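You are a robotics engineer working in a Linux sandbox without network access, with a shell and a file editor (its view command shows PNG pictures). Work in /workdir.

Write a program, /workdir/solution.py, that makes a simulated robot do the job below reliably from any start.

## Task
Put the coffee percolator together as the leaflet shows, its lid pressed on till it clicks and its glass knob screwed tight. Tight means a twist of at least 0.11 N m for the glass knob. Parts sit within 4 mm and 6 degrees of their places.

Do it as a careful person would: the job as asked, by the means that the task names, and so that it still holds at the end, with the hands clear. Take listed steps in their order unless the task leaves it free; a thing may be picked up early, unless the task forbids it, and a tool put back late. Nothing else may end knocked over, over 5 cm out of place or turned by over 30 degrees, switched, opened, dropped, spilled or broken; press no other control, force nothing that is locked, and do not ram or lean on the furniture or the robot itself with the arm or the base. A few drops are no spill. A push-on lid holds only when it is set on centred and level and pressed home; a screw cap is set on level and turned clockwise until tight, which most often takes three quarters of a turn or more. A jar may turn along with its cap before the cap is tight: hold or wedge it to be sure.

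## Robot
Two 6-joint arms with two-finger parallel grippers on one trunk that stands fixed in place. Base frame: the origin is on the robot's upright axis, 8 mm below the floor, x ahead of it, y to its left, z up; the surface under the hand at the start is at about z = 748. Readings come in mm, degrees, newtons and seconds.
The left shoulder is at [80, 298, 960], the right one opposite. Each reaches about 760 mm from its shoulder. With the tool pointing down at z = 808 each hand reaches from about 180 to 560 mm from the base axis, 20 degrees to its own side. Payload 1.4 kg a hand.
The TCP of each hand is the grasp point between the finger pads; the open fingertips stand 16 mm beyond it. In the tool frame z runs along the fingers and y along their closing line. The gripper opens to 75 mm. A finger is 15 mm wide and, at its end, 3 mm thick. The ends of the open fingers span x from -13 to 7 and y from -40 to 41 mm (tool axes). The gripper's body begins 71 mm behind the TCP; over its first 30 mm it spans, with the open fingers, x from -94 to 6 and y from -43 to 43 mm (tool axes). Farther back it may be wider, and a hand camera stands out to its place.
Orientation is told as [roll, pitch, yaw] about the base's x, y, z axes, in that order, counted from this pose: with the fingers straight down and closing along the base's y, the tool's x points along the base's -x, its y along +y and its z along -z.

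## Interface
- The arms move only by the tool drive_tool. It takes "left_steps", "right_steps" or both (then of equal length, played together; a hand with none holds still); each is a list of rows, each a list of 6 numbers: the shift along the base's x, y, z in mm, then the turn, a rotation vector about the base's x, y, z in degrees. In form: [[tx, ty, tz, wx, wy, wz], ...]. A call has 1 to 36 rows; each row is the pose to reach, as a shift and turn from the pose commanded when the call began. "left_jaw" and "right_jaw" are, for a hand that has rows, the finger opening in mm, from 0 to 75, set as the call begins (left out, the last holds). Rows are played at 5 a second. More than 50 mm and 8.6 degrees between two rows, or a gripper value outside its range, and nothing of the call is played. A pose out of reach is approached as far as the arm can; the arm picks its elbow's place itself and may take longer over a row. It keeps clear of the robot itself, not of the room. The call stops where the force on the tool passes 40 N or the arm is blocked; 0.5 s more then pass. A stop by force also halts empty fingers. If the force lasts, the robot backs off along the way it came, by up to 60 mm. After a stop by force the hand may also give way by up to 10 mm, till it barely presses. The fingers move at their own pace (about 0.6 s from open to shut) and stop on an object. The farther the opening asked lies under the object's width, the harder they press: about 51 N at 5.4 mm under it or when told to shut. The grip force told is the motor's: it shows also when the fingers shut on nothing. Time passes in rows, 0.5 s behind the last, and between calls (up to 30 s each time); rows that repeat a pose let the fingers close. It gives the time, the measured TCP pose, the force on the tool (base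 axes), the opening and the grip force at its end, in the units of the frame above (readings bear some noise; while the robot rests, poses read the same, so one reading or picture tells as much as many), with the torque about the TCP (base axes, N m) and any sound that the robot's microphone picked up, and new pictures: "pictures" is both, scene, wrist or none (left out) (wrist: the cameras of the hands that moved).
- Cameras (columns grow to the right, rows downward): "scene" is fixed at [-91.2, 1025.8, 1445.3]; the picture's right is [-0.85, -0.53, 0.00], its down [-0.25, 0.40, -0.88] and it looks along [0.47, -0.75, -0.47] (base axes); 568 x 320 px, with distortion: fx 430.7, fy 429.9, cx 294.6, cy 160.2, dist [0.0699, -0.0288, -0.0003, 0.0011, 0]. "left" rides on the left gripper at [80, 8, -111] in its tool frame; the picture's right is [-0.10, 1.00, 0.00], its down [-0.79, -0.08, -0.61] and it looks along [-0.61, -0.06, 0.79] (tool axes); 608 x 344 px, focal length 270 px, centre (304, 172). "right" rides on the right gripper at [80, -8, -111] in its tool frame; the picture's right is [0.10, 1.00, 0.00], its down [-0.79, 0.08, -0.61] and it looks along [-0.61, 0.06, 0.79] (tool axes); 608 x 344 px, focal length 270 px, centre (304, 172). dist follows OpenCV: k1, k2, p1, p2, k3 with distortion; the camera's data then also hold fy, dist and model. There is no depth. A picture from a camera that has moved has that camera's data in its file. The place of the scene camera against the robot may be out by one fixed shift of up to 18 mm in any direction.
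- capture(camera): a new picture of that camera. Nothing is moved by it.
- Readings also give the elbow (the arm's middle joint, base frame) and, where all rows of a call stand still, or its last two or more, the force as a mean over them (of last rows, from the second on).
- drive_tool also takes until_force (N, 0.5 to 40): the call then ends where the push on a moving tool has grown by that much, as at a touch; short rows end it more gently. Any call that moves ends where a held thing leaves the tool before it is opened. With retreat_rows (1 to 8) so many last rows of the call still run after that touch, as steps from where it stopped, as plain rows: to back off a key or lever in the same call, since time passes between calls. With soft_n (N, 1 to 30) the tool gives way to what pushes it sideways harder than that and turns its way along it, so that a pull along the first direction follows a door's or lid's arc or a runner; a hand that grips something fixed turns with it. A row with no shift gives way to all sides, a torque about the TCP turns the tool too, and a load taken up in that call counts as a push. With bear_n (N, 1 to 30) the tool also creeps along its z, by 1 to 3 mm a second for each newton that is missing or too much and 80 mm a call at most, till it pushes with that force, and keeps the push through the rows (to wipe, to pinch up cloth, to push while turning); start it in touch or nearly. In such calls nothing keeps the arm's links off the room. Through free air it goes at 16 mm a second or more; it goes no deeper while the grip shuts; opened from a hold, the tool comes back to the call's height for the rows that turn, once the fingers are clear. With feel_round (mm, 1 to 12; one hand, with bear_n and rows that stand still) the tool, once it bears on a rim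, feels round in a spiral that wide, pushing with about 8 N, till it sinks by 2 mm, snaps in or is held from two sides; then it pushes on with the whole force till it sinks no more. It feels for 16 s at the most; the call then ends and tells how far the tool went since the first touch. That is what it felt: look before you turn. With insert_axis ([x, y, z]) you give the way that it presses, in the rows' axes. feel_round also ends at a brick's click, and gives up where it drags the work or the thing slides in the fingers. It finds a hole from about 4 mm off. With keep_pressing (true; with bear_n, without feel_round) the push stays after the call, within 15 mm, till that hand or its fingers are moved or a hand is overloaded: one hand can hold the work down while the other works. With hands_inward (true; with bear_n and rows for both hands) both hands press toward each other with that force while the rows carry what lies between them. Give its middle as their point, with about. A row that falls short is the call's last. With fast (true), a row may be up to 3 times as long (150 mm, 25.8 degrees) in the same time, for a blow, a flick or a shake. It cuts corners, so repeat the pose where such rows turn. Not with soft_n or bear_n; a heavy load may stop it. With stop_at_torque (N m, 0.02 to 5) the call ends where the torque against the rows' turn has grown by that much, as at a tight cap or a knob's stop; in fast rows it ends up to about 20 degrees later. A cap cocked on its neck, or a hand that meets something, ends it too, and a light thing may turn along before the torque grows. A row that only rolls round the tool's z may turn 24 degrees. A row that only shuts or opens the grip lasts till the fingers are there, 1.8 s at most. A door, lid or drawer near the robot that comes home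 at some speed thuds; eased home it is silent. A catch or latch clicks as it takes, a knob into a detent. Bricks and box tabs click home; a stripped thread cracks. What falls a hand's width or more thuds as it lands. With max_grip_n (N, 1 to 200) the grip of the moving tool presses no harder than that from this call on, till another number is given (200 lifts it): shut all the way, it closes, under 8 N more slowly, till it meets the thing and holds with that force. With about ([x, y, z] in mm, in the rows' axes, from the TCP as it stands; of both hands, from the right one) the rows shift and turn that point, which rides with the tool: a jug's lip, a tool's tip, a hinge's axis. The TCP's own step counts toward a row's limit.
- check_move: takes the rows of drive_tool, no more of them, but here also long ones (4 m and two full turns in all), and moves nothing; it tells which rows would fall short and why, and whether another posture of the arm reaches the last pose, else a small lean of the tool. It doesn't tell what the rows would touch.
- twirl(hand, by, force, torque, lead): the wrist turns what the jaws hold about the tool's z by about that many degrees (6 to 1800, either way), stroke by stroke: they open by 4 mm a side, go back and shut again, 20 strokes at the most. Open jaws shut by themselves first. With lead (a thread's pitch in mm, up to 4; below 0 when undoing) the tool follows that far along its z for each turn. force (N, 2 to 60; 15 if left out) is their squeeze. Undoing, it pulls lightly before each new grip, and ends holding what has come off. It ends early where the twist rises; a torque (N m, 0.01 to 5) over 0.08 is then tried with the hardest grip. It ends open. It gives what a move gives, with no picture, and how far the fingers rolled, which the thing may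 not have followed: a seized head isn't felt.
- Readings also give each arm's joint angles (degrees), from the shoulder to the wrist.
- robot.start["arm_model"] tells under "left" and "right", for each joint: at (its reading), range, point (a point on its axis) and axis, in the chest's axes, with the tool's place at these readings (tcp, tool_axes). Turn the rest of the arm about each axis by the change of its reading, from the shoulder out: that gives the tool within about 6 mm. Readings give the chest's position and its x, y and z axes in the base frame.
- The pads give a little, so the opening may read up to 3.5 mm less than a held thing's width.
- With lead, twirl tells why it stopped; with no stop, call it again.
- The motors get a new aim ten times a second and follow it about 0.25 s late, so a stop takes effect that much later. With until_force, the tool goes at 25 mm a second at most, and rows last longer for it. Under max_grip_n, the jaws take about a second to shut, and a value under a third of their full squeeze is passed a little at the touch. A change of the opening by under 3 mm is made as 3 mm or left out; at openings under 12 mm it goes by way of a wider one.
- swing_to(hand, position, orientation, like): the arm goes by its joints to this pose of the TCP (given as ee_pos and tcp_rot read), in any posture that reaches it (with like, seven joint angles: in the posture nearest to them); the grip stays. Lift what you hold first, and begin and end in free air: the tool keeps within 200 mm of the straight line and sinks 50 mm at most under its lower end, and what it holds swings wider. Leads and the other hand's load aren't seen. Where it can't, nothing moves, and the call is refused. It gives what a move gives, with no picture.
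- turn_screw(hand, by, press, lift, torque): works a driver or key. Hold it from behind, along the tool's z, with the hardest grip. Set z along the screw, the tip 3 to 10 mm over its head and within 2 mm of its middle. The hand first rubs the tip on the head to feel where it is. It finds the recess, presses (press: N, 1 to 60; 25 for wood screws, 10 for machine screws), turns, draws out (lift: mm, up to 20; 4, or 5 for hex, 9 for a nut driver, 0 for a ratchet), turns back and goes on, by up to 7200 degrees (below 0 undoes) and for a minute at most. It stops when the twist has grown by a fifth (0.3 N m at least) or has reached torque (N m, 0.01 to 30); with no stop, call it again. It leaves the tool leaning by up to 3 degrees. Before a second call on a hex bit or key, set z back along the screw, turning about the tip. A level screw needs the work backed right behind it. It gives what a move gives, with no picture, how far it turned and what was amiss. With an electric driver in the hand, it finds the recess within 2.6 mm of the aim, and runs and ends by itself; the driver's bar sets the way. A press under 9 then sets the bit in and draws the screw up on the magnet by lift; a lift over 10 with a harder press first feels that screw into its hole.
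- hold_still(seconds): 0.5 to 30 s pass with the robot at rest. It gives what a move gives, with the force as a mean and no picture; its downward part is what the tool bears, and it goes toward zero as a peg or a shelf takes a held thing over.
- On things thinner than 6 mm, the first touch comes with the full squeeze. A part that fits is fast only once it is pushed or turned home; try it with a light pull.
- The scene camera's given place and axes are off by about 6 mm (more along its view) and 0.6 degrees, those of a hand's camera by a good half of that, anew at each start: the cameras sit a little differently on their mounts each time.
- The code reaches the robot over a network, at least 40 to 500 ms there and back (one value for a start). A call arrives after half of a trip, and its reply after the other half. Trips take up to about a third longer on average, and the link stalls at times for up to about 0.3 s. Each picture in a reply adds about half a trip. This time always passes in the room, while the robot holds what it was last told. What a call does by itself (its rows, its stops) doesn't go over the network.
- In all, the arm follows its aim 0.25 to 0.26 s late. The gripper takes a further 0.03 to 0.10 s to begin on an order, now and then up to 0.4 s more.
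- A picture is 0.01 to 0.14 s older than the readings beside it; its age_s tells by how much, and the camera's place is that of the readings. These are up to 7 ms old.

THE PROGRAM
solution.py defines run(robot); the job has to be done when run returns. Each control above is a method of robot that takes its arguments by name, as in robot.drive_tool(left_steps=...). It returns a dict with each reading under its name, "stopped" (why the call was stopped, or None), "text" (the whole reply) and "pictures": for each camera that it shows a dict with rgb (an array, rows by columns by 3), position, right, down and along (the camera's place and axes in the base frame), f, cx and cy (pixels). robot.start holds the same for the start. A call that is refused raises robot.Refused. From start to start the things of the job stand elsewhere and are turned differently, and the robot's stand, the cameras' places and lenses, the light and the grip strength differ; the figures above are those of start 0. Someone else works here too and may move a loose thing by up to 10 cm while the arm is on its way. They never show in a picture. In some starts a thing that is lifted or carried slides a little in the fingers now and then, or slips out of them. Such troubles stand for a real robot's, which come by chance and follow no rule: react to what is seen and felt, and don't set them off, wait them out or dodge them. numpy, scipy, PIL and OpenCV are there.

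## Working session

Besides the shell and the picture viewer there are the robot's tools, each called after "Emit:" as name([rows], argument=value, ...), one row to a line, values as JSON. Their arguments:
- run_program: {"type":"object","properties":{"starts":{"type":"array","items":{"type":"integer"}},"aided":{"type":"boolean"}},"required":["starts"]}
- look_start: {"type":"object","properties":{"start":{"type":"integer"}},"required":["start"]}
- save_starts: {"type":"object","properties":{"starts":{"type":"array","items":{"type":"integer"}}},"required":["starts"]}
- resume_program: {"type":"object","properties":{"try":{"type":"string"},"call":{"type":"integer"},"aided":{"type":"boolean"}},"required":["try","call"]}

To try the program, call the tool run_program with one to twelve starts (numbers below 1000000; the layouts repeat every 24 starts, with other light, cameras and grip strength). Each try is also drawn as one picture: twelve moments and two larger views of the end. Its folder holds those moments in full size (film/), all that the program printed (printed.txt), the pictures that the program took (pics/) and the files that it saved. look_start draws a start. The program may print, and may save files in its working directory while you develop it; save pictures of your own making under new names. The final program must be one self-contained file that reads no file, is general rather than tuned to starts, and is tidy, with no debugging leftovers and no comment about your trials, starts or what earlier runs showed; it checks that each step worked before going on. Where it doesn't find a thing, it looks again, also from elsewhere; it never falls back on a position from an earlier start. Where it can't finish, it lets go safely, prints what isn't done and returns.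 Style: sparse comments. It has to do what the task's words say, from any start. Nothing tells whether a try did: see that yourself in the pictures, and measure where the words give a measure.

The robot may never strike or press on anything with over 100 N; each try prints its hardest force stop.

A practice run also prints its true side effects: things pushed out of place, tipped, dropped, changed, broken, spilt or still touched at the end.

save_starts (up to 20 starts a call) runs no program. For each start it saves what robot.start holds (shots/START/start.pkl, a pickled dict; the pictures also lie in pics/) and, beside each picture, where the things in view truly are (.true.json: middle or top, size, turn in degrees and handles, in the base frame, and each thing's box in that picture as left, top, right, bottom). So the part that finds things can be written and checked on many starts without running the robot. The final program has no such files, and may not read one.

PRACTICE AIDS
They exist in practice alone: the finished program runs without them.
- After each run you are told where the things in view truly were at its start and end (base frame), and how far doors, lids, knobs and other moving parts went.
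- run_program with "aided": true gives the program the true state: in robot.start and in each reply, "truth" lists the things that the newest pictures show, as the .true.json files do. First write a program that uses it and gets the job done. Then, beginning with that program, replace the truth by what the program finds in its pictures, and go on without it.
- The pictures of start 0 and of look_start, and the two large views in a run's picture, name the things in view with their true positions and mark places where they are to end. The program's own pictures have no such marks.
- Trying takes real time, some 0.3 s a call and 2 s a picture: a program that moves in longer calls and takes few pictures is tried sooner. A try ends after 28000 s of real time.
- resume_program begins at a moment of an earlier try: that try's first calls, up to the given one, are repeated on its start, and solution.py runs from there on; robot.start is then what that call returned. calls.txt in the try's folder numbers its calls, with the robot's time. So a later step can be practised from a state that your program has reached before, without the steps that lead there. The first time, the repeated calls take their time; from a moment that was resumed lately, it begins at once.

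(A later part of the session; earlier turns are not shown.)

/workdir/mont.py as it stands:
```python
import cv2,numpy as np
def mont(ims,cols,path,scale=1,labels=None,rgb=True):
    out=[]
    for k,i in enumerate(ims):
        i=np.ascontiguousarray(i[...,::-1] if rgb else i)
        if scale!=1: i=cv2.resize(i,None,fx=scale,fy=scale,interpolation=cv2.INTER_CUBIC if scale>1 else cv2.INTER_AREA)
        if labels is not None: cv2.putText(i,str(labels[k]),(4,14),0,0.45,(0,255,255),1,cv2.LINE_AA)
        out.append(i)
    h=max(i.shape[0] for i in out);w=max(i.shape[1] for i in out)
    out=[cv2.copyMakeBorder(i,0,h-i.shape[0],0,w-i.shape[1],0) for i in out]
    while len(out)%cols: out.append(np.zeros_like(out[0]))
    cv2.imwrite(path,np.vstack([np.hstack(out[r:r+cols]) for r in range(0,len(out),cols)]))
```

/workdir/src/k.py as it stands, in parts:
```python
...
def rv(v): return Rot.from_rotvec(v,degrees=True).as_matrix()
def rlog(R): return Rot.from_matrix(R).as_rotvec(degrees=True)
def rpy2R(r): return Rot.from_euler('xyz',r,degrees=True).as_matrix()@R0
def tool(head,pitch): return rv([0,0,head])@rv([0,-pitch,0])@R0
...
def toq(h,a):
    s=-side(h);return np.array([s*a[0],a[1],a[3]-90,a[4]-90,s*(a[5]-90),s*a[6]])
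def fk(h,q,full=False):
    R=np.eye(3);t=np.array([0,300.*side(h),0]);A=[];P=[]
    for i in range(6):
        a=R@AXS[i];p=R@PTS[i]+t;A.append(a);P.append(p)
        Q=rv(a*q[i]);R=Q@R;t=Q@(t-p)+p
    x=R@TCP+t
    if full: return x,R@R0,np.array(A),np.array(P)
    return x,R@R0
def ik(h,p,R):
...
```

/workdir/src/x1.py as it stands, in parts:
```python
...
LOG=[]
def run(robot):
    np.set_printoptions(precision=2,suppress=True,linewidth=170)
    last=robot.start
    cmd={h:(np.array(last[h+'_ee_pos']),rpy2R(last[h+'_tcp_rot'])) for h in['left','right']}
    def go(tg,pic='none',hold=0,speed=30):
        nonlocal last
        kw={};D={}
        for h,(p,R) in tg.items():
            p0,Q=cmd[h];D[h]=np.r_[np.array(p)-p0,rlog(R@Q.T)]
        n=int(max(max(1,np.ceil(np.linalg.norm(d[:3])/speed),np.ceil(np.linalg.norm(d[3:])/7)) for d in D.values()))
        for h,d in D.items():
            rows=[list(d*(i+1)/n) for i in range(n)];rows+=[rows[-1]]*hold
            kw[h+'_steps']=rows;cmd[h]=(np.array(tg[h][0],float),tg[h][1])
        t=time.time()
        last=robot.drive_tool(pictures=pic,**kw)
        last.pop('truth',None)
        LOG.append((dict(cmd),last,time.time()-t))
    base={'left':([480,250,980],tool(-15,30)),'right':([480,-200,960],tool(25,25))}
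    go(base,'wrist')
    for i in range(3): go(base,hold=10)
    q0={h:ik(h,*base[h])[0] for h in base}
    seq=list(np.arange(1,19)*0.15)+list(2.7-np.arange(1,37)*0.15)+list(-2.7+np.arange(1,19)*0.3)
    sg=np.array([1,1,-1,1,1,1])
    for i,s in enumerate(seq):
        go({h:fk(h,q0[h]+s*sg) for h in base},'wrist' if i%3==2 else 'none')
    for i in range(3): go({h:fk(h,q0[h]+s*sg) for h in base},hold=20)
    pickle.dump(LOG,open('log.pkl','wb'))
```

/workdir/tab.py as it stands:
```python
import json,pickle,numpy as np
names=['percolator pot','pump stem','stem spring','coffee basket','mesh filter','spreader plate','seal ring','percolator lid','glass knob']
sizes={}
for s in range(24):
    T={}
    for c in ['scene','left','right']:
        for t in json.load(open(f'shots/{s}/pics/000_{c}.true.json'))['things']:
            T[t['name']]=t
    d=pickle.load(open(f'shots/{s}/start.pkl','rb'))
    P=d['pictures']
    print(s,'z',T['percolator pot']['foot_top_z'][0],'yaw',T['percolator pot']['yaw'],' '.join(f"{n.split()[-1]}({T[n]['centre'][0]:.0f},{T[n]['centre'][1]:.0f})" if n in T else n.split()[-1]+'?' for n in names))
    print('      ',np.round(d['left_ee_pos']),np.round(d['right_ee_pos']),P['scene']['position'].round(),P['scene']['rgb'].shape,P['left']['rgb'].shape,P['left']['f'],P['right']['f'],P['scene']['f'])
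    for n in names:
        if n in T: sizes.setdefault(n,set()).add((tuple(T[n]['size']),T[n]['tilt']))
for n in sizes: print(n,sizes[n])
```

Emit:
run_program(starts=[2,13], aided=true)

```text
start 2: the program ran to its end; ended at 111 s after 79 calls; force stops 0; side effects: none; picture: runs/005_start2/film.png
truly, at the start (base frame, mm): percolator pot middle [585.0, 31.0, 820.0], turned 9.0 degrees; pump stem middle [652.0, 197.0, 823.0], turned -23.0 degrees; stem spring middle [384.0, -170.0, 755.0], turned -76.0 degrees; coffee basket middle [452.0, 301.0, 765.0], turned -12.0 degrees; mesh filter middle [424.0, 112.0, 762.0], turned -176.0 degrees; spreader plate middle [636.0, -101.0, 752.0], turned -85.0 degrees; seal ring middle [474.0, 201.0, 749.0], turned -93.0 degrees; percolator lid middle [492.0, -122.0, 764.0], turned -83.0 degrees; glass knob middle [446.0, 6.0, 761.0], turned 10.0 degrees; rubber grommet middle [473.0, -428.0, 751.0], turned -87.0 degrees; rubber grommet middle [476.0, -480.0, 751.0], turned -87.0 degrees; burner thumb nut middle [478.0, -537.0, 751.0], turned -87.0 degrees; large burner cap middle [558.0, -413.0, 749.0], turned -87.0 degrees; large flame ring middle [557.0, -502.0, 749.0], turned -87.0 degrees; large burner head middle [561.0, -590.0, 756.0], turned -87.0 degrees; cover thumb nut middle [407.0, 488.0, 751.0], turned -87.0 degrees
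truly, at the end (base frame, mm): percolator pot middle [585.0, 31.0, 820.0], turned 9.0 degrees; pump stem middle [652.0, 197.0, 823.0], turned -23.0 degrees; stem spring middle [384.0, -170.0, 755.0], turned -76.0 degrees; coffee basket middle [452.0, 301.0, 765.0], turned -12.0 degrees; mesh filter middle [424.0, 112.0, 762.0], turned -176.0 degrees; spreader plate middle [636.0, -101.0, 752.0], turned -85.0 degrees; seal ring middle [474.0, 201.0, 749.0], turned -93.0 degrees; percolator lid middle [492.0, -122.0, 764.0], turned -83.0 degrees; glass knob middle [446.0, 6.0, 761.0], turned 10.0 degrees; panel cover middle [584.0, 441.0, 776.0], turned 3.0 degrees; rubber grommet middle [473.0, -428.0, 751.0], turned -87.0 degrees; large burner cap middle [558.0, -413.0, 749.0], turned -87.0 degrees; rubber grommet middle [476.0, -480.0, 751.0], turned -87.0 degrees; drip bowl middle [682.0, -403.0, 751.0], turned -87.0 degrees; large flame ring middle [557.0, -502.0, 749.0], turned -87.0 degrees; burner thumb nut middle [478.0, -537.0, 751.0], turned -87.0 degrees

start 13: the program ran to its end; ended at 107 s after 79 calls; force stops 0; side effects: none; picture: runs/005_start13/film.png
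truly, at the start (base frame, mm): percolator pot middle [598.0, 10.0, 822.0], turned -33.0 degrees; pump stem middle [630.0, 184.0, 826.0], turned 112.0 degrees; stem spring middle [331.0, 75.0, 757.0], turned 53.0 degrees; coffee basket middle [473.0, 221.0, 767.0], turned 94.0 degrees; mesh filter middle [325.0, 323.0, 764.0], turned 172.0 degrees; spreader plate middle [609.0, -161.0, 754.0], turned 15.0 degrees; seal ring middle [335.0, -37.0, 751.0], turned -144.0 degrees; percolator lid middle [435.0, -192.0, 766.0], turned -3.0 degrees; glass knob middle [440.0, 23.0, 763.0], turned -43.0 degrees; rubber grommet middle [387.0, -482.0, 754.0], turned -91.0 degrees; rubber grommet middle [385.0, -534.0, 754.0], turned -91.0 degrees; burner thumb nut middle [384.0, -591.0, 753.0], turned -91.0 degrees; large burner cap middle [472.0, -473.0, 751.0], turned -91.0 degrees; cover thumb nut middle [385.0, 437.0, 753.0], turned -91.0 degrees; large flame ring middle [465.0, -562.0, 752.0], turned -91.0 degrees; panel cover middle [559.0, 377.0, 779.0], turned -1.0 degrees
truly, at the end (base frame, mm): percolator pot middle [598.0, 10.0, 822.0], turned -33.0 degrees; pump stem middle [630.0, 184.0, 826.0], turned 112.0 degrees; stem spring middle [331.0, 75.0, 757.0], turned 53.0 degrees; coffee basket middle [473.0, 221.0, 767.0], turned 94.0 degrees; mesh filter middle [325.0, 323.0, 764.0], turned 172.0 degrees; spreader plate middle [609.0, -161.0, 754.0], turned 15.0 degrees; seal ring middle [335.0, -37.0, 751.0], turned -144.0 degrees; percolator lid middle [435.0, -192.0, 766.0], turned -3.0 degrees; glass knob middle [440.0, 23.0, 763.0], turned -43.0 degrees; panel cover middle [559.0, 377.0, 779.0], turned -1.0 degrees; cover thumb nut middle [385.0, 437.0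, 753.0], turned -91.0 degrees; cover thumb nut middle [387.0, 512.0, 753.0], turned -91.0 degrees; drip bowl middle [597.0, -471.0, 753.0], turned -91.0 degrees; fuse panel middle [559.0, 597.0, 798.0], turned -91.0 degrees; leaflet middle [833.0, -39.0, 880.0], turned -91.0 degrees
```

```bash
cd /workdir; ls runs
```

```text
003_start1
004_start21
005_start13
005_start2
```

```bash
cd /workdir; cat > plot.py <<'E'
import numpy as np,cv2
COL=[(220,30,30),(30,140,30),(30,30,220),(200,130,0),(150,0,170),(0,160,170),(0,0,0)]
def panel(series,title='',w=400,h=280,lines=True):
    im=np.full((h,w,3),255,np.uint8)
    X=np.concatenate([np.asarray(s[0],float) for s in series]);Y=np.concatenate([np.asarray(s[1],float) for s in series])
    x0,x1,y0,y1=np.nanmin(X),np.nanmax(X)+1e-9,np.nanmin(Y),np.nanmax(Y)+1e-9
    f=lambda x,y:(int(40+(x-x0)/(x1-x0)*(w-50)),int(h-22-(y-y0)/(y1-y0)*(h-42)))
    def ticks(a,b):
        s=10**np.floor(np.log10((b-a)/3));s*=1 if (b-a)/s<8 else 2 if (b-a)/s<16 else 5
        return np.arange(np.ceil(a/s)*s,b,s)
    for t in ticks(x0,x1): cv2.line(im,f(t,y0),f(t,y1),(220,220,220));cv2.putText(im,f'{t:.4g}' if abs(t)>1e-9 else '0',(f(t,y0)[0]-8,h-6),0,0.35,(0,0,0))
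    for t in ticks(y0,y1): cv2.line(im,f(x0,t),f(x1,t),(220,220,220));cv2.putText(im,f'{t:.4g}' if abs(t)>1e-9 else '0',(2,f(x0,t)[1]+3),0,0.35,(0,0,0))
    for k,(x,y) in enumerate(series):
        P=[f(a,b) for a,b in zip(x,y) if np.isfinite(a+b)]
        for i,p in enumerate(P):
            cv2.circle(im,p,2,COL[k%7],-1)
            if i and lines: cv2.line(im,P[i-1],p,COL[k%7])
    cv2.putText(im,title,(45,13),0,0.45,(0,0,0))
    return im
E
python3 -c "
import pickle,sys
sys.path.insert(0,'src')
from k import *
from plot import *;from mont import *
np.set_printoptions(precision=2,suppress=True,linewidth=190)
S=[[] for j in range(6)]
for r in ['005_start2','005_start13']:
  L=pickle.load(open(f'runs/{r}/log.pkl','rb'))
  print([round(l[2],2) for l in L[4:16]],np.diff([l[1]['clock'] for l in L[4:16]]))
  for h in ['left','right']:
    q=np.array([toq(h,l[1][h+'_joint angles']) for l in L]);qc=np.array([ik(h,*l[0][h])[0] for l in L])
    for j in range(6): S[j].append((qc[:,j]-qc[0,j],q[:,j]-qc[0,j]))
    print([l[1][h+'_ee_pos'] for l in L[:4]+L[-4:]])
mont([panel(S[j],f'J{j+1}',500,380) for j in range(6)],3,'pics/m.png')
"

```

```text
[0.85, 0.61, 1.3, 0.77, 0.63, 1.51, 0.85, 0.65, 1.22, 0.8, 0.8, 1.12] [1.  1.2 1.4 1.  1.  1.4 1.  1.1 1.4 1.  1. ]
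[[475.1, 250.8, 991.4], [477.3, 249.6, 991.2], [477.3, 249.6, 991.2], [477.3, 249.6, 991.2], [481.7, 261.9, 976.0], [480.9, 261.9, 975.6], [481.0, 261.9, 975.6], [481.0, 261.9, 975.6]]
[[469.2, -205.8, 959.4], [470.8, -205.4, 959.8], [470.8, -205.4, 959.8], [470.8, -205.4, 959.8], [475.3, -186.7, 954.1], [475.3, -186.7, 954.2], [475.3, -186.7, 954.2], [475.3, -186.7, 954.3]]
[0.91, 0.72, 1.19, 0.78, 0.61, 1.46, 0.75, 0.62, 1.05, 0.74, 0.78, 1.2] [1.1 0.9 1.3 1.  1.  1.2 1.1 1.  1.3 0.9 1.1]
[[476.9, 251.6, 992.7], [477.8, 251.1, 993.1], [477.8, 251.1, 993.0], [477.8, 251.1, 993.0], [482.6, 263.3, 976.2], [482.7, 263.5, 976.2], [482.7, 263.5, 976.2], [482.7, 263.5, 976.2]]
[[469.3, -206.4, 958.2], [470.5, -206.0, 959.4], [470.5, -206.0, 959.4], [470.5, -206.0, 959.4], [476.4, -186.4, 956.7], [476.4, -186.4, 956.7], [476.5, -186.4, 956.7], [476.5, -186.4, 956.7]]
```

View /workdir/pics/m.png

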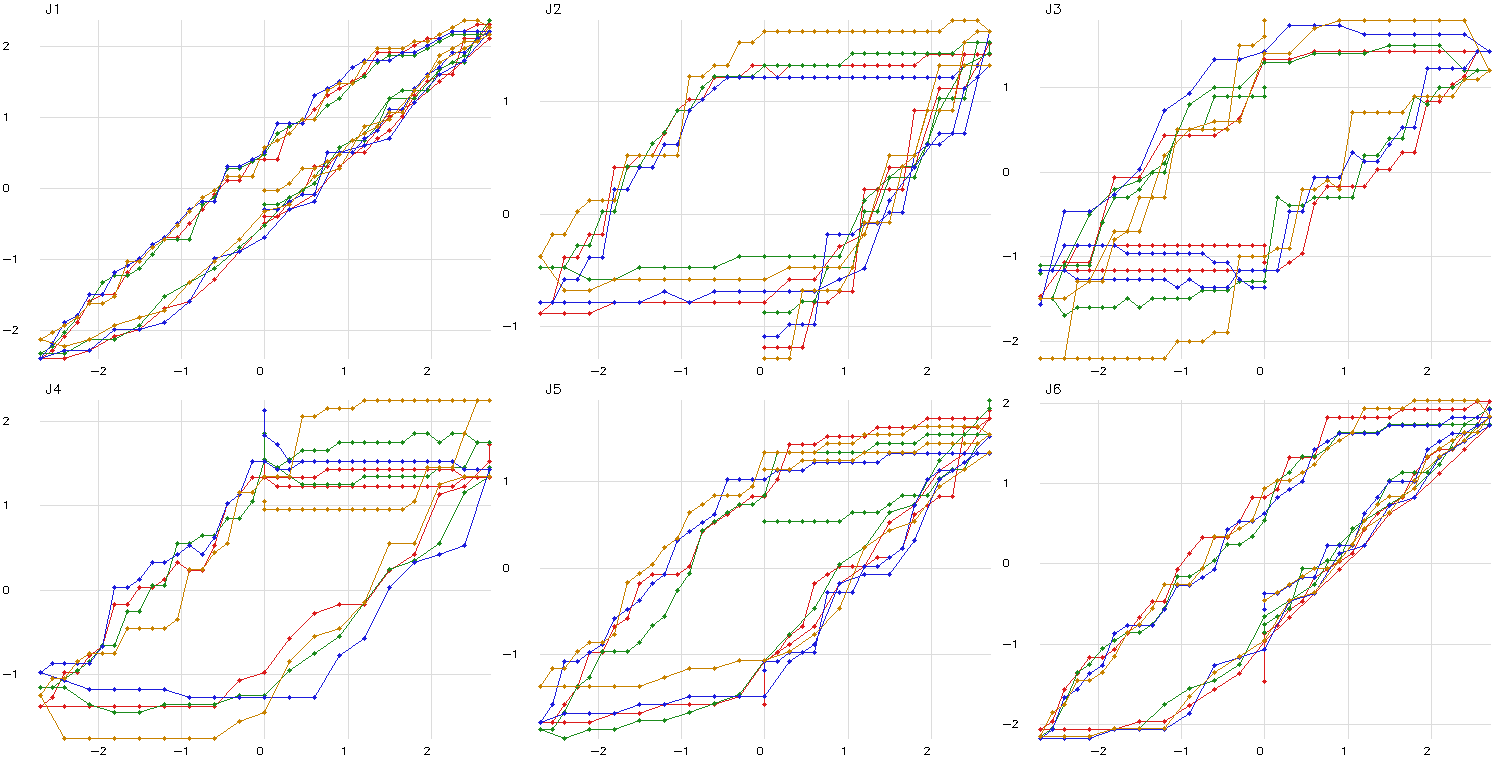

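```bash
cd /workdir; python3 - <<'E'
s=open('src/x1.py').read()
a=s.index("    go(base,'wrist')");b=s.index("    pickle.dump")
s=s[:a]+'''    q0={h:ik(h,*base[h])[0] for h in base}
    sg=np.array([1,1,-1,1,1,1])
    at=lambda s:{h:fk(h,q0[h]+s*sg) for h in base}
    go(at(-4),hold=3);go(at(0),hold=3)
    for i in range(4): go(at(0))
    for i in range(12): go(at(0.002*(i+1)))
    go(at(-4),hold=3);go(at(0),hold=3)
    for i in range(12): go(at(0.03*((i+1)%2)))
    go(at(-4),hold=3);go(at(0),hold=3)
    for i in range(14): go(at(np.array([0.1,0,0,0,0,0])*(i+1)))
    for i in range(14): go(at(np.array([1.4,0.15*(i+1),0,0,0,0])))
    print(last['text'])
    print(robot.check_move(left_steps=[[100,0,0,0,0,0],[200,0,0,0,0,0]]))
'''+s[b:]
open('src/x2.py','w').write(s)
E
cat src/k.py src/x2.py > solution.py; cat > show.py <<'E'
import pickle,sys,glob
sys.path.insert(0,'src')
from k import *
np.set_printoptions(precision=2,suppress=True,linewidth=190,formatter={'float':lambda x:'%5.1f'%x if abs(x)>0.04 else '    .'})
r=sorted(glob.glob('runs/*'))[-1]
L=pickle.load(open(f'{r}/log.pkl','rb'))
for i in range(1,len(L)):
    o=f'{i:2d}'
    for h in ['left','right'][:int(sys.argv[1])]:
        q=toq(h,L[i][1][h+'_joint angles']);qc=ik(h,*L[i][0][h])[0]
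        o+=f" lag{qc-q} dq{q-toq(h,L[i-1][1][h+'_joint angles'])} dp{np.array(L[i][1][h+'_ee_pos'])-L[i-1][1][h+'_ee_pos']}"
    print(o)
E
```

```text
(no output)
```

Emit:
run_program(starts=[9])

```text
start 9: the program ran to its end; ended at 69 s after 63 calls; force stops 0; side effects: none; picture: runs/006_start9/film.png
truly, at the start (base frame, mm): percolator pot middle [718.0, 206.0, 817.0], turned -111.0 degrees; pump stem middle [510.0, 266.0, 820.0], turned 25.0 degrees; stem spring middle [734.0, 386.0, 752.0], turned 138.0 degrees; coffee basket middle [552.0, 8.0, 762.0], turned -61.0 degrees; mesh filter middle [430.0, 171.0, 758.0], turned -42.0 degrees; spreader plate middle [851.0, 104.0, 749.0], turned 129.0 degrees; seal ring middle [563.0, 138.0, 746.0], turned 46.0 degrees; percolator lid middle [751.0, -116.0, 761.0], turned -149.0 degrees; glass knob middle [627.0, -55.0, 757.0], turned -63.0 degrees; cover thumb nut middle [287.0, 350.0, 748.0], turned -47.0 degrees; panel cover middle [452.0, 430.0, 773.0], turned 43.0 degrees; fuse panel middle [298.0, 587.0, 793.0], turned -47.0 degrees
truly, at the end (base frame, mm): percolator pot middle [718.0, 206.0, 817.0], turned -111.0 degrees; pump stem middle [510.0, 266.0, 820.0], turned 25.0 degrees; stem spring middle [734.0, 386.0, 752.0], turned 138.0 degrees; coffee basket middle [552.0, 8.0, 762.0], turned -61.0 degrees; mesh filter middle [430.0, 171.0, 758.0], turned -42.0 degrees; spreader plate middle [851.0, 104.0, 749.0], turned 129.0 degrees; seal ring middle [563.0, 138.0, 746.0], turned 46.0 degrees; percolator lid middle [751.0, -116.0, 761.0], turned -149.0 degrees; glass knob middle [627.0, -55.0, 757.0], turned -63.0 degrees; panel cover middle [452.0,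 430.0, 773.0], turned 43.0 degrees; cover thumb nut middle [287.0, 350.0, 748.0], turned -47.0 degrees; fuse panel middle [298.0, 587.0, 793.0], turned -47.0 degrees
clock: 68.4
left_ee_pos: [481.4, 259.0, 971.9]
left_tcp_rot: [0.4, -29.4, -13.4]
left_ft_force: [-2.1, 0.2, -0.3]
left_wrist_torque: [0.0, -0.02, 0.04]
left_opening: 75.0
left_grasp_force: 0.0
left_joint angles: [4.9, 15.8, 0.0, 90.4, 44.5, 86.2, -7.5]
left_elbow: [152.0, 292.0, 1214.1]
right_ee_pos: [476.8, -189.6, 950.1]
right_tcp_rot: [0.8, -24.5, 26.7]
right_ft_force: [-4.9, -2.3, -1.9]
right_wrist_torque: [0.02, -0.03, 0.04]
right_opening: 75.0
right_grasp_force: 0.1
right_joint angles: [13.6, 22.7, 0.0, 84.7, 48.8, 83.8, -11.9]
right_elbow: [178.0, -270.9, 1204.1]
left joints allow a turn about the tool's z of: [110.0, -130.0]
right joints allow a turn about the tool's z of: [130.0, -110.0]
chest position: [0.1, 0.0, 960.2]
chest axes: [[1.0, 0.0, 0.0], [0.0, 1.0, 0.0], [0.0, 0.0, 1.0]]
{'stopped': None, 'text': "left hand would fall short: row 2 (row 2: the arm can't take that pose from this posture; short by 72.0 mm and 0.0 degrees; no clear posture reaches the last pose from here; it does with the tool turned by [13.0, -25.0, 10.0] degrees about the base axes)", 'left hand would fall short': "row 2 (row 2: the arm can't take that pose from this posture; short by 72.0 mm and 0.0 degrees; no clear posture reaches the last pose from here; it does with the tool turned by [13.0, -25.0, 10.0] degrees about the base axes)", 'pictures': {}}
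```

```bash
cd /workdir; python3 show.py 1; tail -3 runs/006*/printed.txt | cut -c1-900
```

```text
 1 lag[  0.1   1.0  -1.2   1.3   1.2   0.9] dq[  3.3   4.1  -1.6   1.3   2.3   3.8] dp[  6.7  19.7 -19.9]
 2 lag[  0.1   1.0  -1.2   1.3   1.2   0.9] dq[    .     .     .     .     .     .] dp[ -0.1     .     .]
 3 lag[  0.1   1.0  -1.2   1.3   1.2   0.9] dq[    .     .     .     .     .     .] dp[    .     .     .]
 4 lag[  0.1   1.0  -1.2   1.3   1.2   0.9] dq[    .     .     .     .     .     .] dp[    .     .     .]
 5 lag[  0.1   1.0  -1.2   1.3   1.2   0.9] dq[    .     .     .     .     .     .] dp[    .     .     .]
 6 lag[  0.1   1.0  -1.2   1.3   1.2   0.9] dq[    .     .     .     .     .     .] dp[    .     .     .]
 7 lag[  0.1   1.0  -1.2   1.3   1.2   0.9] dq[    .     .     .     .     .     .] dp[    .     .     .]
 8 lag[  0.1   1.0  -1.2   1.3   1.2   0.9] dq[    .     .     .     .     .     .] dp[    .     .     .]
 9 lag[  0.1   1.0  -1.2   1.3   1.2   0.9] dq[    .     .     .     .     .     .] dp[    .     .     .]
10 lag[  0.1   1.0  -1.2   1.3   1.2   0.9] dq[    .     .     .     .     .     .] dp[    .     .     .]
11 lag[  0.1   1.0  -1.2   1.3   1.2   0.9] dq[    .     .     .     .     .     .] dp[    .     .     .]
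12 lag[  0.1   1.0  -1.2   1.3   1.2   0.9] dq[    .     .     .     .     .     .] dp[    .     .     .]
13 lag[  0.1   1.0  -1.3   1.3   1.2   0.9] dq[    .     .     .     .     .     .] dp[    .     .     .]
14 lag[  0.1   1.0  -1.3   1.3   1.2   0.9] dq[    .     .     .     .     .     .] dp[    .     .     .]
15 lag[  0.1   1.0  -1.3   1.3   1.2   0.9] dq[    .     .     .     .     .     .] dp[    .     .     .]
16 lag[  0.1   1.0  -1.3   1.3   1.2   0.9] dq[    .     .     .     .     .     .] dp[    .     .     .]
17 lag[  0.1   1.0  -1.3   1.3   1.2   0.9] dq[    .     .     .     .     .     .] dp[    .     .     .]
18 lag[ -0.3  -1.7   0.9  -1.3  -1.2  -0.7] dq[ -3.6  -1.3   1.9  -1.4  -1.6  -2.4] dp[ -6.5 -23.3  -0.8]
19 lag[  0.3   1.4  -1.3   1.5   1.2   1.0] dq[  3.4   0.9  -1.8   1.2   1.6   2.3] dp[  6.2  22.1   2.5]
20 lag[  0.3   1.4  -1.4   1.5   1.2   1.0] dq[    .     .     .     .     .     .] dp[    .     .     .]
21 lag[  0.3   1.4  -1.3   1.5   1.2   1.0] dq[    .     .     .     .     .     .] dp[    .     .     .]
22 lag[  0.3   1.4  -1.4   1.5   1.2   1.0] dq[    .     .     .     .     .     .] dp[    .     .     .]
23 lag[  0.3   1.4  -1.3   1.5   1.2   1.0] dq[    .     .     .     .     .     .] dp[    .     .     .]
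24 lag[  0.3   1.4  -1.4   1.5   1.2   1.0] dq[    .     .     .     .     .     .] dp[    .     .     .]
25 lag[  0.3   1.4  -1.3   1.5   1.2   1.0] dq[    .     .     .     .     .     .] dp[    .     .     .]
26 lag[  0.2   1.4  -1.4   1.5   1.2   1.0] dq[  0.1     .     .     .     .     .] dp[    .     .     .]
27 lag[  0.2   1.3  -1.2   1.3   1.2   0.9] dq[    .   0.1  -0.1   0.2     .   0.1] dp[ -0.2   0.1  -0.1]
28 lag[  0.2   1.3  -1.3   1.3   1.2   0.9] dq[    .     .     .     .     .     .] dp[    .     .     .]
29 lag[  0.2   1.3  -1.2   1.3   1.2   0.9] dq[    .     .     .     .     .     .] dp[    .     .     .]
30 lag[  0.2   1.3  -1.3   1.3   1.2   0.9] dq[    .     .     .     .     .     .] dp[    .     .     .]
31 lag[  0.2   1.3  -1.2   1.3   1.2   0.9] dq[    .     .     .     .     .     .] dp[    .     .     .]
32 lag[ -0.2  -1.8   1.2  -1.8  -1.5  -0.7] dq[ -3.6  -0.9   1.6  -0.9  -1.3  -2.4] dp[ -6.6 -23.2  -1.6]
33 lag[  0.2   1.5  -1.3   1.3   1.4   0.9] dq[  3.6   0.7  -1.5   0.9   1.1   2.4] dp[  6.4  23.9   2.2]
34 lag[  0.3   1.4  -1.3   1.3   1.3   0.9] dq[    .   0.1     .     .   0.1     .] dp[    .   0.2  -0.2]
35 lag[  0.4   1.3  -1.3   1.3   1.3   0.8] dq[    .   0.1     .     .     .   0.1] dp[ -0.1     .  -0.8]
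36 lag[  0.5   1.3  -1.3   1.3   1.3   0.7] dq[    .     .     .     .     .   0.1] dp[    .     .   0.1]
37 lag[  0.5   1.3  -1.3   1.3   1.2   0.6] dq[  0.1     .     .     .   0.1   0.1] dp[  0.1   0.3     .]
38 lag[  0.6   1.3  -1.3   1.3   1.2   0.6] dq[    .     .     .     .     .     .] dp[    .     .   0.1]
39 lag[  0.7   1.3  -1.3   1.3   1.2   0.6] dq[    .     .     .     .     .     .] dp[    .   0.1     .]
40 lag[  0.7   1.3  -1.3   1.3   1.2   0.6] dq[  0.1     .     .     .     .     .] dp[  0.2   0.9  -0.1]
41 lag[  0.5   1.3  -1.3   1.3   1.1   0.5] dq[  0.3     .     .     .   0.1   0.1] dp[  0.3   1.2     .]
42 lag[  0.4   1.0  -0.8   1.0   0.8   0.6] dq[  0.2   0.3  -0.5   0.3   0.3  -0.1] dp[  1.0   0.4   0.4]
43 lag[  0.5   1.0  -0.8   1.0   0.8   0.6] dq[    .     .     .     .     .     .] dp[ -0.2   0.1  -0.1]
44 lag[  0.5   1.0  -0.8   1.0   0.8   0.6] dq[  0.1     .     .     .     .     .] dp[  0.1   1.1   0.1]
45 lag[  0.5   1.0  -0.8   1.0   0.8   0.6] dq[  0.1     .     .     .     .     .] dp[ -0.2   1.1  -0.1]
46 lag[  0.5   1.0  -0.8   1.0   0.8   0.6] dq[  0.1     .     .     .     .     .] dp[    .   0.2     .]
47 lag[  0.5   1.0  -0.8   1.0   0.8   0.5] dq[  0.1     .     .     .     .   0.1] dp[  0.3   1.4   0.1]
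48 lag[  0.5   1.1  -0.8   1.0   0.8   0.5] dq[    .     .     .     .     .     .] dp[    .   0.1     .]
49 lag[  0.5   1.2  -0.8   1.0   0.8   0.5] dq[    .   0.1     .     .     .     .] dp[  0.1  -0.1  -1.1]
50 lag[  0.5   1.3  -0.8   1.0   0.8   0.5] dq[    .     .     .     .     .     .] dp[    .     .     .]
51 lag[  0.5   1.5  -0.8   1.0   0.8   0.5] dq[    .     .     .     .     .     .] dp[    .     .  -0.1]
52 lag[  0.5   1.6  -0.8   1.0   0.8   0.5] dq[    .     .     .     .     .     .] dp[    .     .     .]
53 lag[  0.5   1.5  -0.9   1.0   0.8   0.6] dq[    .   0.3   0.1     .     .  -0.1] dp[  0.1     .  -2.0]
54 lag[  0.5   1.5  -0.9   1.0   0.8   0.5] dq[    .   0.1     .     .     .   0.1] dp[ -0.1     .  -1.0]
55 lag[  0.5   1.3  -0.9   1.0   0.8   0.6] dq[    .   0.4     .     .     .  -0.1] dp[  0.1  -0.1  -2.5]
56 lag[  0.5   1.4  -0.9   1.0   0.8   0.6] dq[    .     .     .     .     .     .] dp[    .  -0.1     .]
57 lag[  0.5   1.6  -0.9   1.0   0.8   0.6] dq[    .     .     .     .     .     .] dp[    .   0.1     .]
58 lag[  0.5   1.2  -0.9   1.0   0.8   0.5] dq[    .   0.5     .     .     .   0.1] dp[  0.3     .  -4.1]
59 lag[  0.5   1.3  -0.9   1.1   0.8   0.6] dq[    .   0.1     .  -0.1     .  -0.1] dp[  0.1   0.1  -1.0]
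60 lag[  0.5   1.4  -0.9   1.1   0.8   0.5] dq[    .     .     .     .     .   0.1] dp[    .   0.2     .]
61 lag[  0.5   1.6  -0.9   1.1   0.8   0.5] dq[    .     .     .     .     .     .] dp[    .  -0.1   0.1]
chest position: [0.1, 0.0, 960.2]
chest axes: [[1.0, 0.0, 0.0], [0.0, 1.0, 0.0], [0.0, 0.0, 1.0]]
{'stopped': None, 'text': "left hand would fall short: row 2 (row 2: the arm can't take that pose from this posture; short by 72.0 mm and 0.0 degrees; no clear posture reaches the last pose from here; it does with the tool turned by [13.0, -25.0, 10.0] degrees about the base axes)", 'left hand would fall short': "row 2 (row 2: the arm can't take that pose from this posture; short by 72.0 mm and 0.0 degrees; no clear posture reaches the last pose from here; it does with the tool turned by [13.0, -25.0, 10.0] degrees about the base axes)", 'pictures': {}}
```

```bash
cd /workdir; python3 - <<'E'
s=open('src/x1.py').read()
a=s.index("    go(base,'wrist')");b=s.index("    pickle.dump")
s=s[:a]+'''    q0={h:ik(h,*base[h])[0] for h in base}
    go(base,hold=3)
    rng=np.random.default_rng(int(last['left_ee_pos'][0]*10))
    band=np.array([0.5,1.4,1.25,1.35,1.15,0.75])
    LOG.clear()
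    for i in range(150):
        mode=i%3
        kw={};rec={}
        for h in base:
            q=toq(h,last[h+'_joint angles'])
            sg=np.sign(q0[h]-q+rng.normal(0,1,6))
            A=sg*(band+rng.uniform(-0.3,[1.6,0.8,2.0][mode],6))
            seq=[[A,0*A],[A,A,A,0*A],[-0.6*sg*band,A,-0.6*sg*band,0*A]][mode]
            p0,Q=cmd[h];rows=[]
            for a in seq:
                p,R=fk(h,q+a);rows.append(list(np.r_[p-p0,rlog(R@Q.T)]))
            cmd[h]=(p,R);kw[h+'_steps']=rows;rec[h]=(q,A)
        last=robot.drive_tool(fast=True,**kw)
        for h in base: LOG.append((mode,h,rec[h][1],toq(h,last[h+'_joint angles'])-rec[h][0],last['stopped']))
'''+s[b:]
open('src/x2.py','w').write(s)
E
cat src/k.py src/x2.py > solution.py; cat > show.py <<'E'
import pickle,sys,glob
from plot import *;from mont import *
Ls=[pickle.load(open(f'{r}/log.pkl','rb')) for r in sorted(glob.glob('runs/*'))[-2:]]
P=[]
for m in range(3):
    for j in range(6):
        P.append(panel([([l[2][j] for l in L if l[0]==m and l[1]==h],[l[3][j] for l in L if l[0]==m and l[1]==h]) for L in Ls for h in['left','right']],f'mode{m} J{j+1}',330,300,False))
mont(P,6,'pics/m.png')
E
```

```text
(no output)
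```

Emit:
run_program(starts=[3,4], aided=true)

```text
start 3: the program ran to its end; ended at 221 s after 151 calls; force stops 0; side effects: none; picture: runs/007_start3/film.png
truly, at the start (base frame, mm): percolator pot middle [621.0, -90.0, 819.0], turned 28.0 degrees; pump stem middle [741.0, 76.0, 823.0], turned -103.0 degrees; stem spring middle [478.0, -138.0, 754.0], turned -141.0 degrees; coffee basket middle [490.0, 202.0, 764.0], turned -12.0 degrees; mesh filter middle [459.0, 39.0, 761.0], turned -174.0 degrees; spreader plate middle [739.0, -279.0, 751.0], turned 55.0 degrees; seal ring middle [446.0, -191.0, 748.0], turned -6.0 degrees; percolator lid middle [553.0, -288.0, 763.0], turned 112.0 degrees; glass knob middle [556.0, 94.0, 760.0], turned -95.0 degrees; rubber grommet middle [470.0, -567.0, 751.0], turned -94.0 degrees; cover thumb nut middle [522.0, 425.0, 750.0], turned -94.0 degrees; cover thumb nut middle [516.0, 350.0, 750.0], turned -94.0 degrees; rubber grommet middle [466.0, -619.0, 751.0], turned -94.0 degrees; burner thumb nut middle [462.0, -676.0, 750.0], turned -94.0 degrees; large burner cap middle [556.0, -563.0, 748.0], turned -94.0 degrees; spares holder middle [542.0, 624.0, 753.0], turned -94.0 degrees
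truly, at the end (base frame, mm): percolator pot middle [621.0, -90.0, 819.0], turned 28.0 degrees; pump stem middle [741.0, 76.0, 823.0], turned -103.0 degrees; stem spring middle [478.0, -138.0, 754.0], turned -141.0 degrees; coffee basket middle [490.0, 202.0, 764.0], turned -12.0 degrees; mesh filter middle [459.0, 39.0, 761.0], turned -174.0 degrees; spreader plate middle [739.0, -279.0, 751.0], turned 55.0 degrees; seal ring middle [446.0, -191.0, 748.0], turned -6.0 degrees; percolator lid middle [553.0, -288.0, 763.0], turned 112.0 degrees; glass knob middle [556.0, 94.0, 760.0], turned -95.0 degrees; cover thumb nut middle [516.0, 350.0, 750.0], turned -94.0 degrees; cover thumb nut middle [522.0, 425.0, 750.0], turned -94.0 degrees; panel cover middle [686.0, 282.0, 776.0], turned -4.0 degrees; fuse panel middle [698.0, 502.0, 795.0], turned -94.0 degrees; rubber grommet middle [470.0, -567.0, 751.0], turned -94.0 degrees; large burner cap middle [556.0, -563.0, 748.0], turned -94.0 degrees; spares holder middle [542.0, 624.0, 753.0], turned -94.0 degrees

start 4: the program ran to its end; ended at 241 s after 151 calls; force stops 0; side effects: none; picture: runs/007_start4/film.png
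truly, at the start (base frame, mm): percolator pot middle [650.0, -44.0, 825.0], turned -154.0 degrees; pump stem middle [778.0, 105.0, 828.0], turned -126.0 degrees; stem spring middle [477.0, -219.0, 760.0], turned -80.0 degrees; coffee basket middle [633.0, 148.0, 770.0], turned 9.0 degrees; mesh filter middle [494.0, 170.0, 766.0], turned 130.0 degrees; spreader plate middle [732.0, -283.0, 757.0], turned -119.0 degrees; seal ring middle [447.0, -30.0, 754.0], turned -120.0 degrees; percolator lid middle [514.0, -330.0, 769.0], turned 106.0 degrees; glass knob middle [455.0, -102.0, 765.0], turned 106.0 degrees
truly, at the end (base frame, mm): percolator pot middle [650.0, -44.0, 825.0], turned -154.0 degrees; pump stem middle [778.0, 105.0, 828.0], turned -126.0 degrees; stem spring middle [477.0, -219.0, 760.0], turned -80.0 degrees; coffee basket middle [633.0, 148.0, 770.0], turned 9.0 degrees; mesh filter middle [494.0, 170.0, 766.0], turned 130.0 degrees; spreader plate middle [732.0, -283.0, 757.0], turned -119.0 degrees; seal ring middle [447.0, -30.0, 754.0], turned -120.0 degrees; percolator lid middle [514.0, -330.0, 769.0], turned 106.0 degrees; glass knob middle [455.0, -102.0, 765.0], turned 106.0 degrees; cover thumb nut middle [519.0, 388.0, 756.0], turned -96.0 degrees; panel cover middle [687.0, 316.0, 781.0], turned -6.0 degrees; cover thumb nut middle [526.0, 463.0, 756.0], turned -96.0 degrees; rubber grommet middle [452.0, -528.0, 756.0], turned -96.0 degrees; large burner cap middle [538.0, -526.0, 754.0], turned -96.0 degrees; fuse panel middle [704.0, 536.0, 801.0], turned -96.0 degrees; drip bowl middle [663.0, -533.0, 756.0], turned -96.0 degrees
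```

```bash
cd /workdir; python3 show.py
```

```text
(no output)
```

View /workdir/pics/m.png

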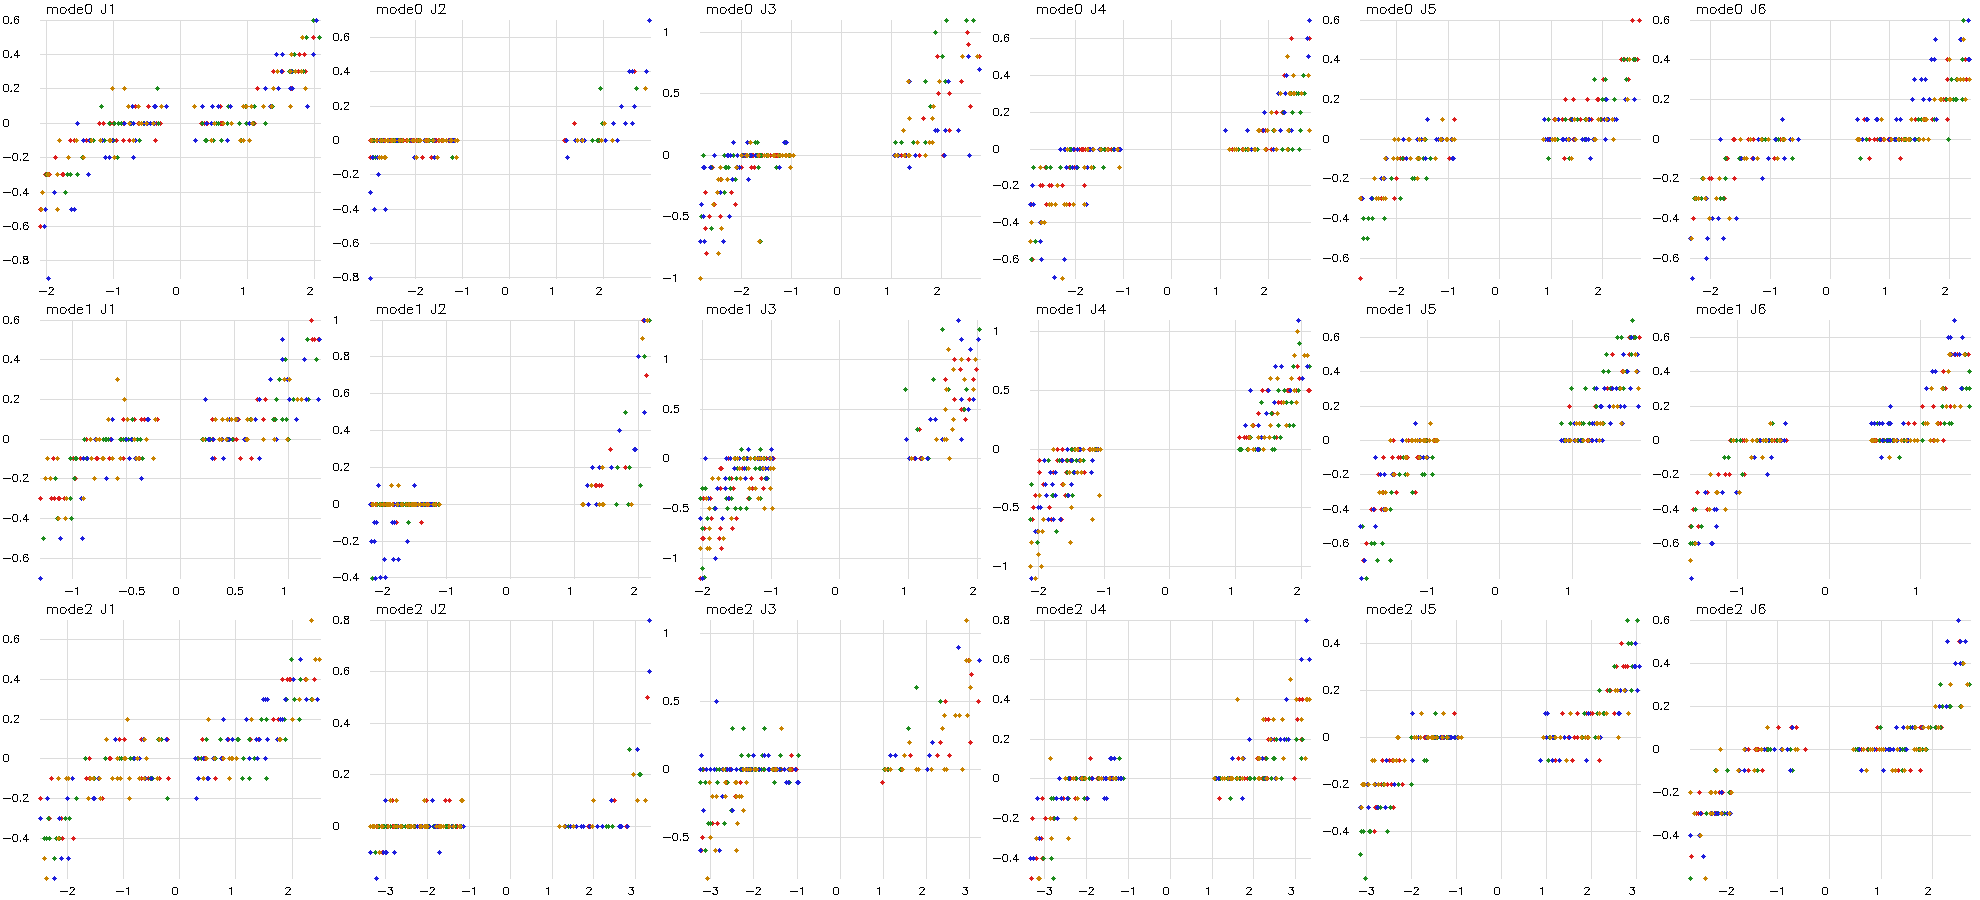

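```bash
cd /workdir
cat > src/x3.py <<'E'
import pickle, os, time, sys
LOG=[]
UP=np.array([0.35,1.2,1.2,1.3,1.0,0.75]);DN=np.array([0.35,1.6,1.1,1.3,1.0,0.75])
def run(robot):
    np.set_printoptions(precision=1,suppress=True,linewidth=170)
    last=robot.start
    T={t['name']:t for t in last['truth']}
    cmd={h:(np.array(last[h+'_ee_pos']),rpy2R(last[h+'_tcp_rot'])) for h in['left','right']}
    def go(h,p,R,jaw=None,speed=25,pic='none',tag=''):
        nonlocal last
        p=np.array(p,float)
        q0=toq(h,last[h+'_joint angles']);p0,Q0=fk(h,q0);d=p-p0;w=rlog(R@Q0.T)
        qe,reach=ik(h,p,R)
        if reach>508 or abs(qe[3])>95: print('skip',tag,reach,qe);return
        n=int(max(2,np.ceil(np.linalg.norm(d)/speed),np.ceil(np.linalg.norm(w)/5),np.abs(qe-q0).max()/6))
        n=min(n,32)
        qs=np.array([q0]+[ik(h,p0+d*s,rv(w*s)@Q0)[0] for s in np.arange(1,n+1)/n])
        v=np.diff(qs,axis=0);ff=np.tanh(v*n/0.2);ff=ff*np.where(ff>0,UP,DN)
        qc=list(qs[1:]+ff);qc+=[qc[-1]]*2+[qs[-1]]
        c,C=cmd[h];rows=[]
        for q in qc:
            a,A=fk(h,q);rows.append(list(np.r_[a-c,rlog(A@C.T)]))
        cmd[h]=(a,A);kw={h+'_steps':rows}
        if jaw is not None: kw[h+'_jaw']=jaw
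        last=robot.drive_tool(fast=True,pictures=pic,**kw)
        print(tag,h,'err',last[h+'_ee_pos']-p,toq(h,last[h+'_joint angles'])-qe,v[-1],last['stopped'])
        if pic!='none': LOG.append((tag,h,last))
    def cap(h,tag):
        LOG.append((tag,h,{**last,**robot.capture(camera=h)}))
    zt=T['percolator pot']['foot_top_z'][0]
    go('right',[330,-60,1010],tool(0,0))
    go('left',[370,90,1030],tool(-80,50),pic='both',tag='side')
    go('right',[330,-60,1010],tool(0,0),jaw=0);cap('left','side0')
    go('right',[380,-60,1010],tool(60,0),jaw=20);cap('left','side60')
    go('right',[380,-100,1010],tool(90,0),jaw=20);cap('left','side90')
    go('right',[380,-100,1010],tool(90,0),jaw=75);cap('left','side90')
    go('right',[330,-300,1010],tool(0,0),jaw=75);cap('left','far')
    go('left',[330,300,1010],tool(0,10))
    for h,names in [('left',['mesh filter','coffee basket','seal ring','stem spring','pump stem']),('right',['glass knob','percolator lid','spreader plate','percolator pot'])]:
        b=np.array([60,300 if h=='left' else -300])
        for n in names:
            c=np.array(T[n]['centre']);top=T[n]['foot_top_z'][1]
            hd=np.degrees(np.arctan2(*(c[:2]-b)[::-1]));u=np.r_[(c[:2]-b)/np.linalg.norm(c[:2]-b),0]
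            p=np.r_[c[:2],top]
            go(h,np.r_[c[:2]-u[:2]*50,zt+230],tool(hd,25),pic='wrist',tag=n)
            if n=='pump stem':
                go(h,p-u*90+[0,0,0],tool(hd,30),pic='wrist',tag=n)
                go(h,p-u*50+[0,0,-40],tool(hd,40),pic='wrist',tag=n)
                go(h,p-u*30+[0,0,10],tool(hd,45),pic='wrist',tag=n)
            elif n=='percolator pot':
                go(h,p-u*120+[0,0,10],tool(hd,35),pic='wrist',tag=n)
                go(h,p-u*100+[0,0,60],tool(hd,35),pic='wrist',tag=n)
                go(h,p-u*20+[0,0,50],tool(hd,28),pic='wrist',tag=n)
            else:
                go(h,p-u*25+[0,0,30],tool(hd,35),pic='wrist',tag=n)
                go(h,p+[0,0,30],tool(hd,20),pic='wrist',tag=n)
                if n in('stem spring','glass knob'):
                    for j in (50,25,0,75): go(h,p+[0,0,40],tool(hd,20),pic='wrist',tag='jaw',jaw=j)
                go(h,p+[0,0,30],tool(hd,3),pic='wrist',tag=n)
            go(h,np.r_[c[:2]-u[:2]*80,zt+230],tool(hd,25))
        go(h,[300,b[1],1010],tool(0,10))
    pickle.dump(LOG,open('log.pkl','wb'))
E
cat src/k.py src/x3.py > solution.py
```

```text
(no output)
```

Emit:
run_program(starts=[15], aided=true)

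```text
start 15: the program crashed; ended at 11 s after 8 calls; force stops 0; side effects: none; picture: runs/008_start15/film.png
truly, at the start (base frame, mm): percolator pot middle [555.0, -18.0, 820.0], turned -138.0 degrees; pump stem middle [606.0, 227.0, 824.0], turned -50.0 degrees; stem spring middle [299.0, 60.0, 755.0], turned 116.0 degrees; coffee basket middle [489.0, 154.0, 765.0], turned 110.0 degrees; mesh filter middle [338.0, 233.0, 762.0], turned -57.0 degrees; spreader plate middle [608.0, -197.0, 752.0], turned 171.0 degrees; seal ring middle [389.0, 12.0, 749.0], turned 178.0 degrees; percolator lid middle [431.0, -219.0, 764.0], turned 80.0 degrees; glass knob middle [350.0, -111.0, 761.0], turned -86.0 degrees; cover thumb nut middle [328.0, 424.0, 751.0], turned -86.0 degrees; panel cover middle [506.0, 381.0, 777.0], turned 4.0 degrees
truly, at the end (base frame, mm): percolator pot middle [555.0, -18.0, 820.0], turned -138.0 degrees; pump stem middle [606.0, 227.0, 824.0], turned -50.0 degrees; stem spring middle [299.0, 60.0, 755.0], turned 116.0 degrees; coffee basket middle [489.0, 154.0, 765.0], turned 110.0 degrees; mesh filter middle [338.0, 233.0, 762.0], turned -57.0 degrees; spreader plate middle [608.0, -197.0, 752.0], turned 171.0 degrees; seal ring middle [389.0, 12.0, 749.0], turned 178.0 degrees; percolator lid middle [431.0, -219.0, 764.0], turned 80.0 degrees; glass knob middle [350.0, -111.0, 761.0], turned -86.0 degrees; panel cover middle [506.0, 381.0, 777.0], turned 4.0 degrees; cover thumb nut middle [328.0, 424.0, 751.0], turned -86.0 degrees
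 right err [-21.5 -10.7  -1.4] [ 0.7 -6.6 10.  -3.5  0.1  0.5] [-0.7  5.5 -8.   2.6 -0.2 -0.4] None
side left err [ 0.   0.8 -1.9] [-0.1  0.2  0.1  0.1 -0.4 -0.3] [ 0.8  0.7 -0.1 -0.3  3.3  4.6] None
 right err [-21.8 -11.3  -2.4] [ 0.6 -6.3 10.  -3.3 -0.1  0.2] [-0.3  3.4 -5.2  1.8 -0.  -0.2] None
skip  511.2225191719576 [ 39.1  47.6 -60.2  12.7  -0.  -20.9]
 right err [-70.8   4.8  -6.7] [ 1.1 -8.5 14.6 -4.4  0.1 60.8] [-0.2 -0.2  0.3 -0.1 -0.  -5.2] None
Traceback (most recent call last):
  File "solution.py", line 67, in run
    go('right',[380,-100,1010],tool(90,0),jaw=75);cap('left','side90')
    ~~^^^^^^^^^^^^^^^^^^^^^^^^^^^^^^^^^^^^^^^^^^^
  File "solution.py", line 56, in go
    last=robot.drive_tool(fast=True,pictures=pic,**kw)
Refused: row 1 steps farther than a row can; nothing moved
```

```bash
cd /workdir; sed -n 9,36p runs/008*/printed.txt | cut -c1-150; python3 -c "
import pickle
from mont import *
L=pickle.load(open('runs/008_start15/log.pkl','rb'))
print([(i,l[0]) for i,l in enumerate(L)])
mont([l[2]['pictures'][l[1]]['rgb'][::-1,::-1] for l in L[:6]],3,'pics/m.png')
"
```

```text
  File "solution.py", line 67, in run
    go('right',[380,-100,1010],tool(90,0),jaw=75);cap('left','side90')
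    ~~^^^^^^^^^^^^^^^^^^^^^^^^^^^^^^^^^^^^^^^^^^^
  File "solution.py", line 56, in go
    last=robot.drive_tool(fast=True,pictures=pic,**kw)
           ~~~~~~~~~~~~^^
Refused: row 1 steps farther than a row can; nothing movedTraceback (most recent call last):
  File "<string>", line 4, in <module>
    L=pickle.load(open('runs/008_start15/log.pkl','rb'))
                  ~~~~^^^^^^^^^^^^^^^^^^^^^^^^^^^^^^^^^
FileNotFoundError: [Errno 2] No such file or directory: 'runs/008_start15/log.pkl'
```

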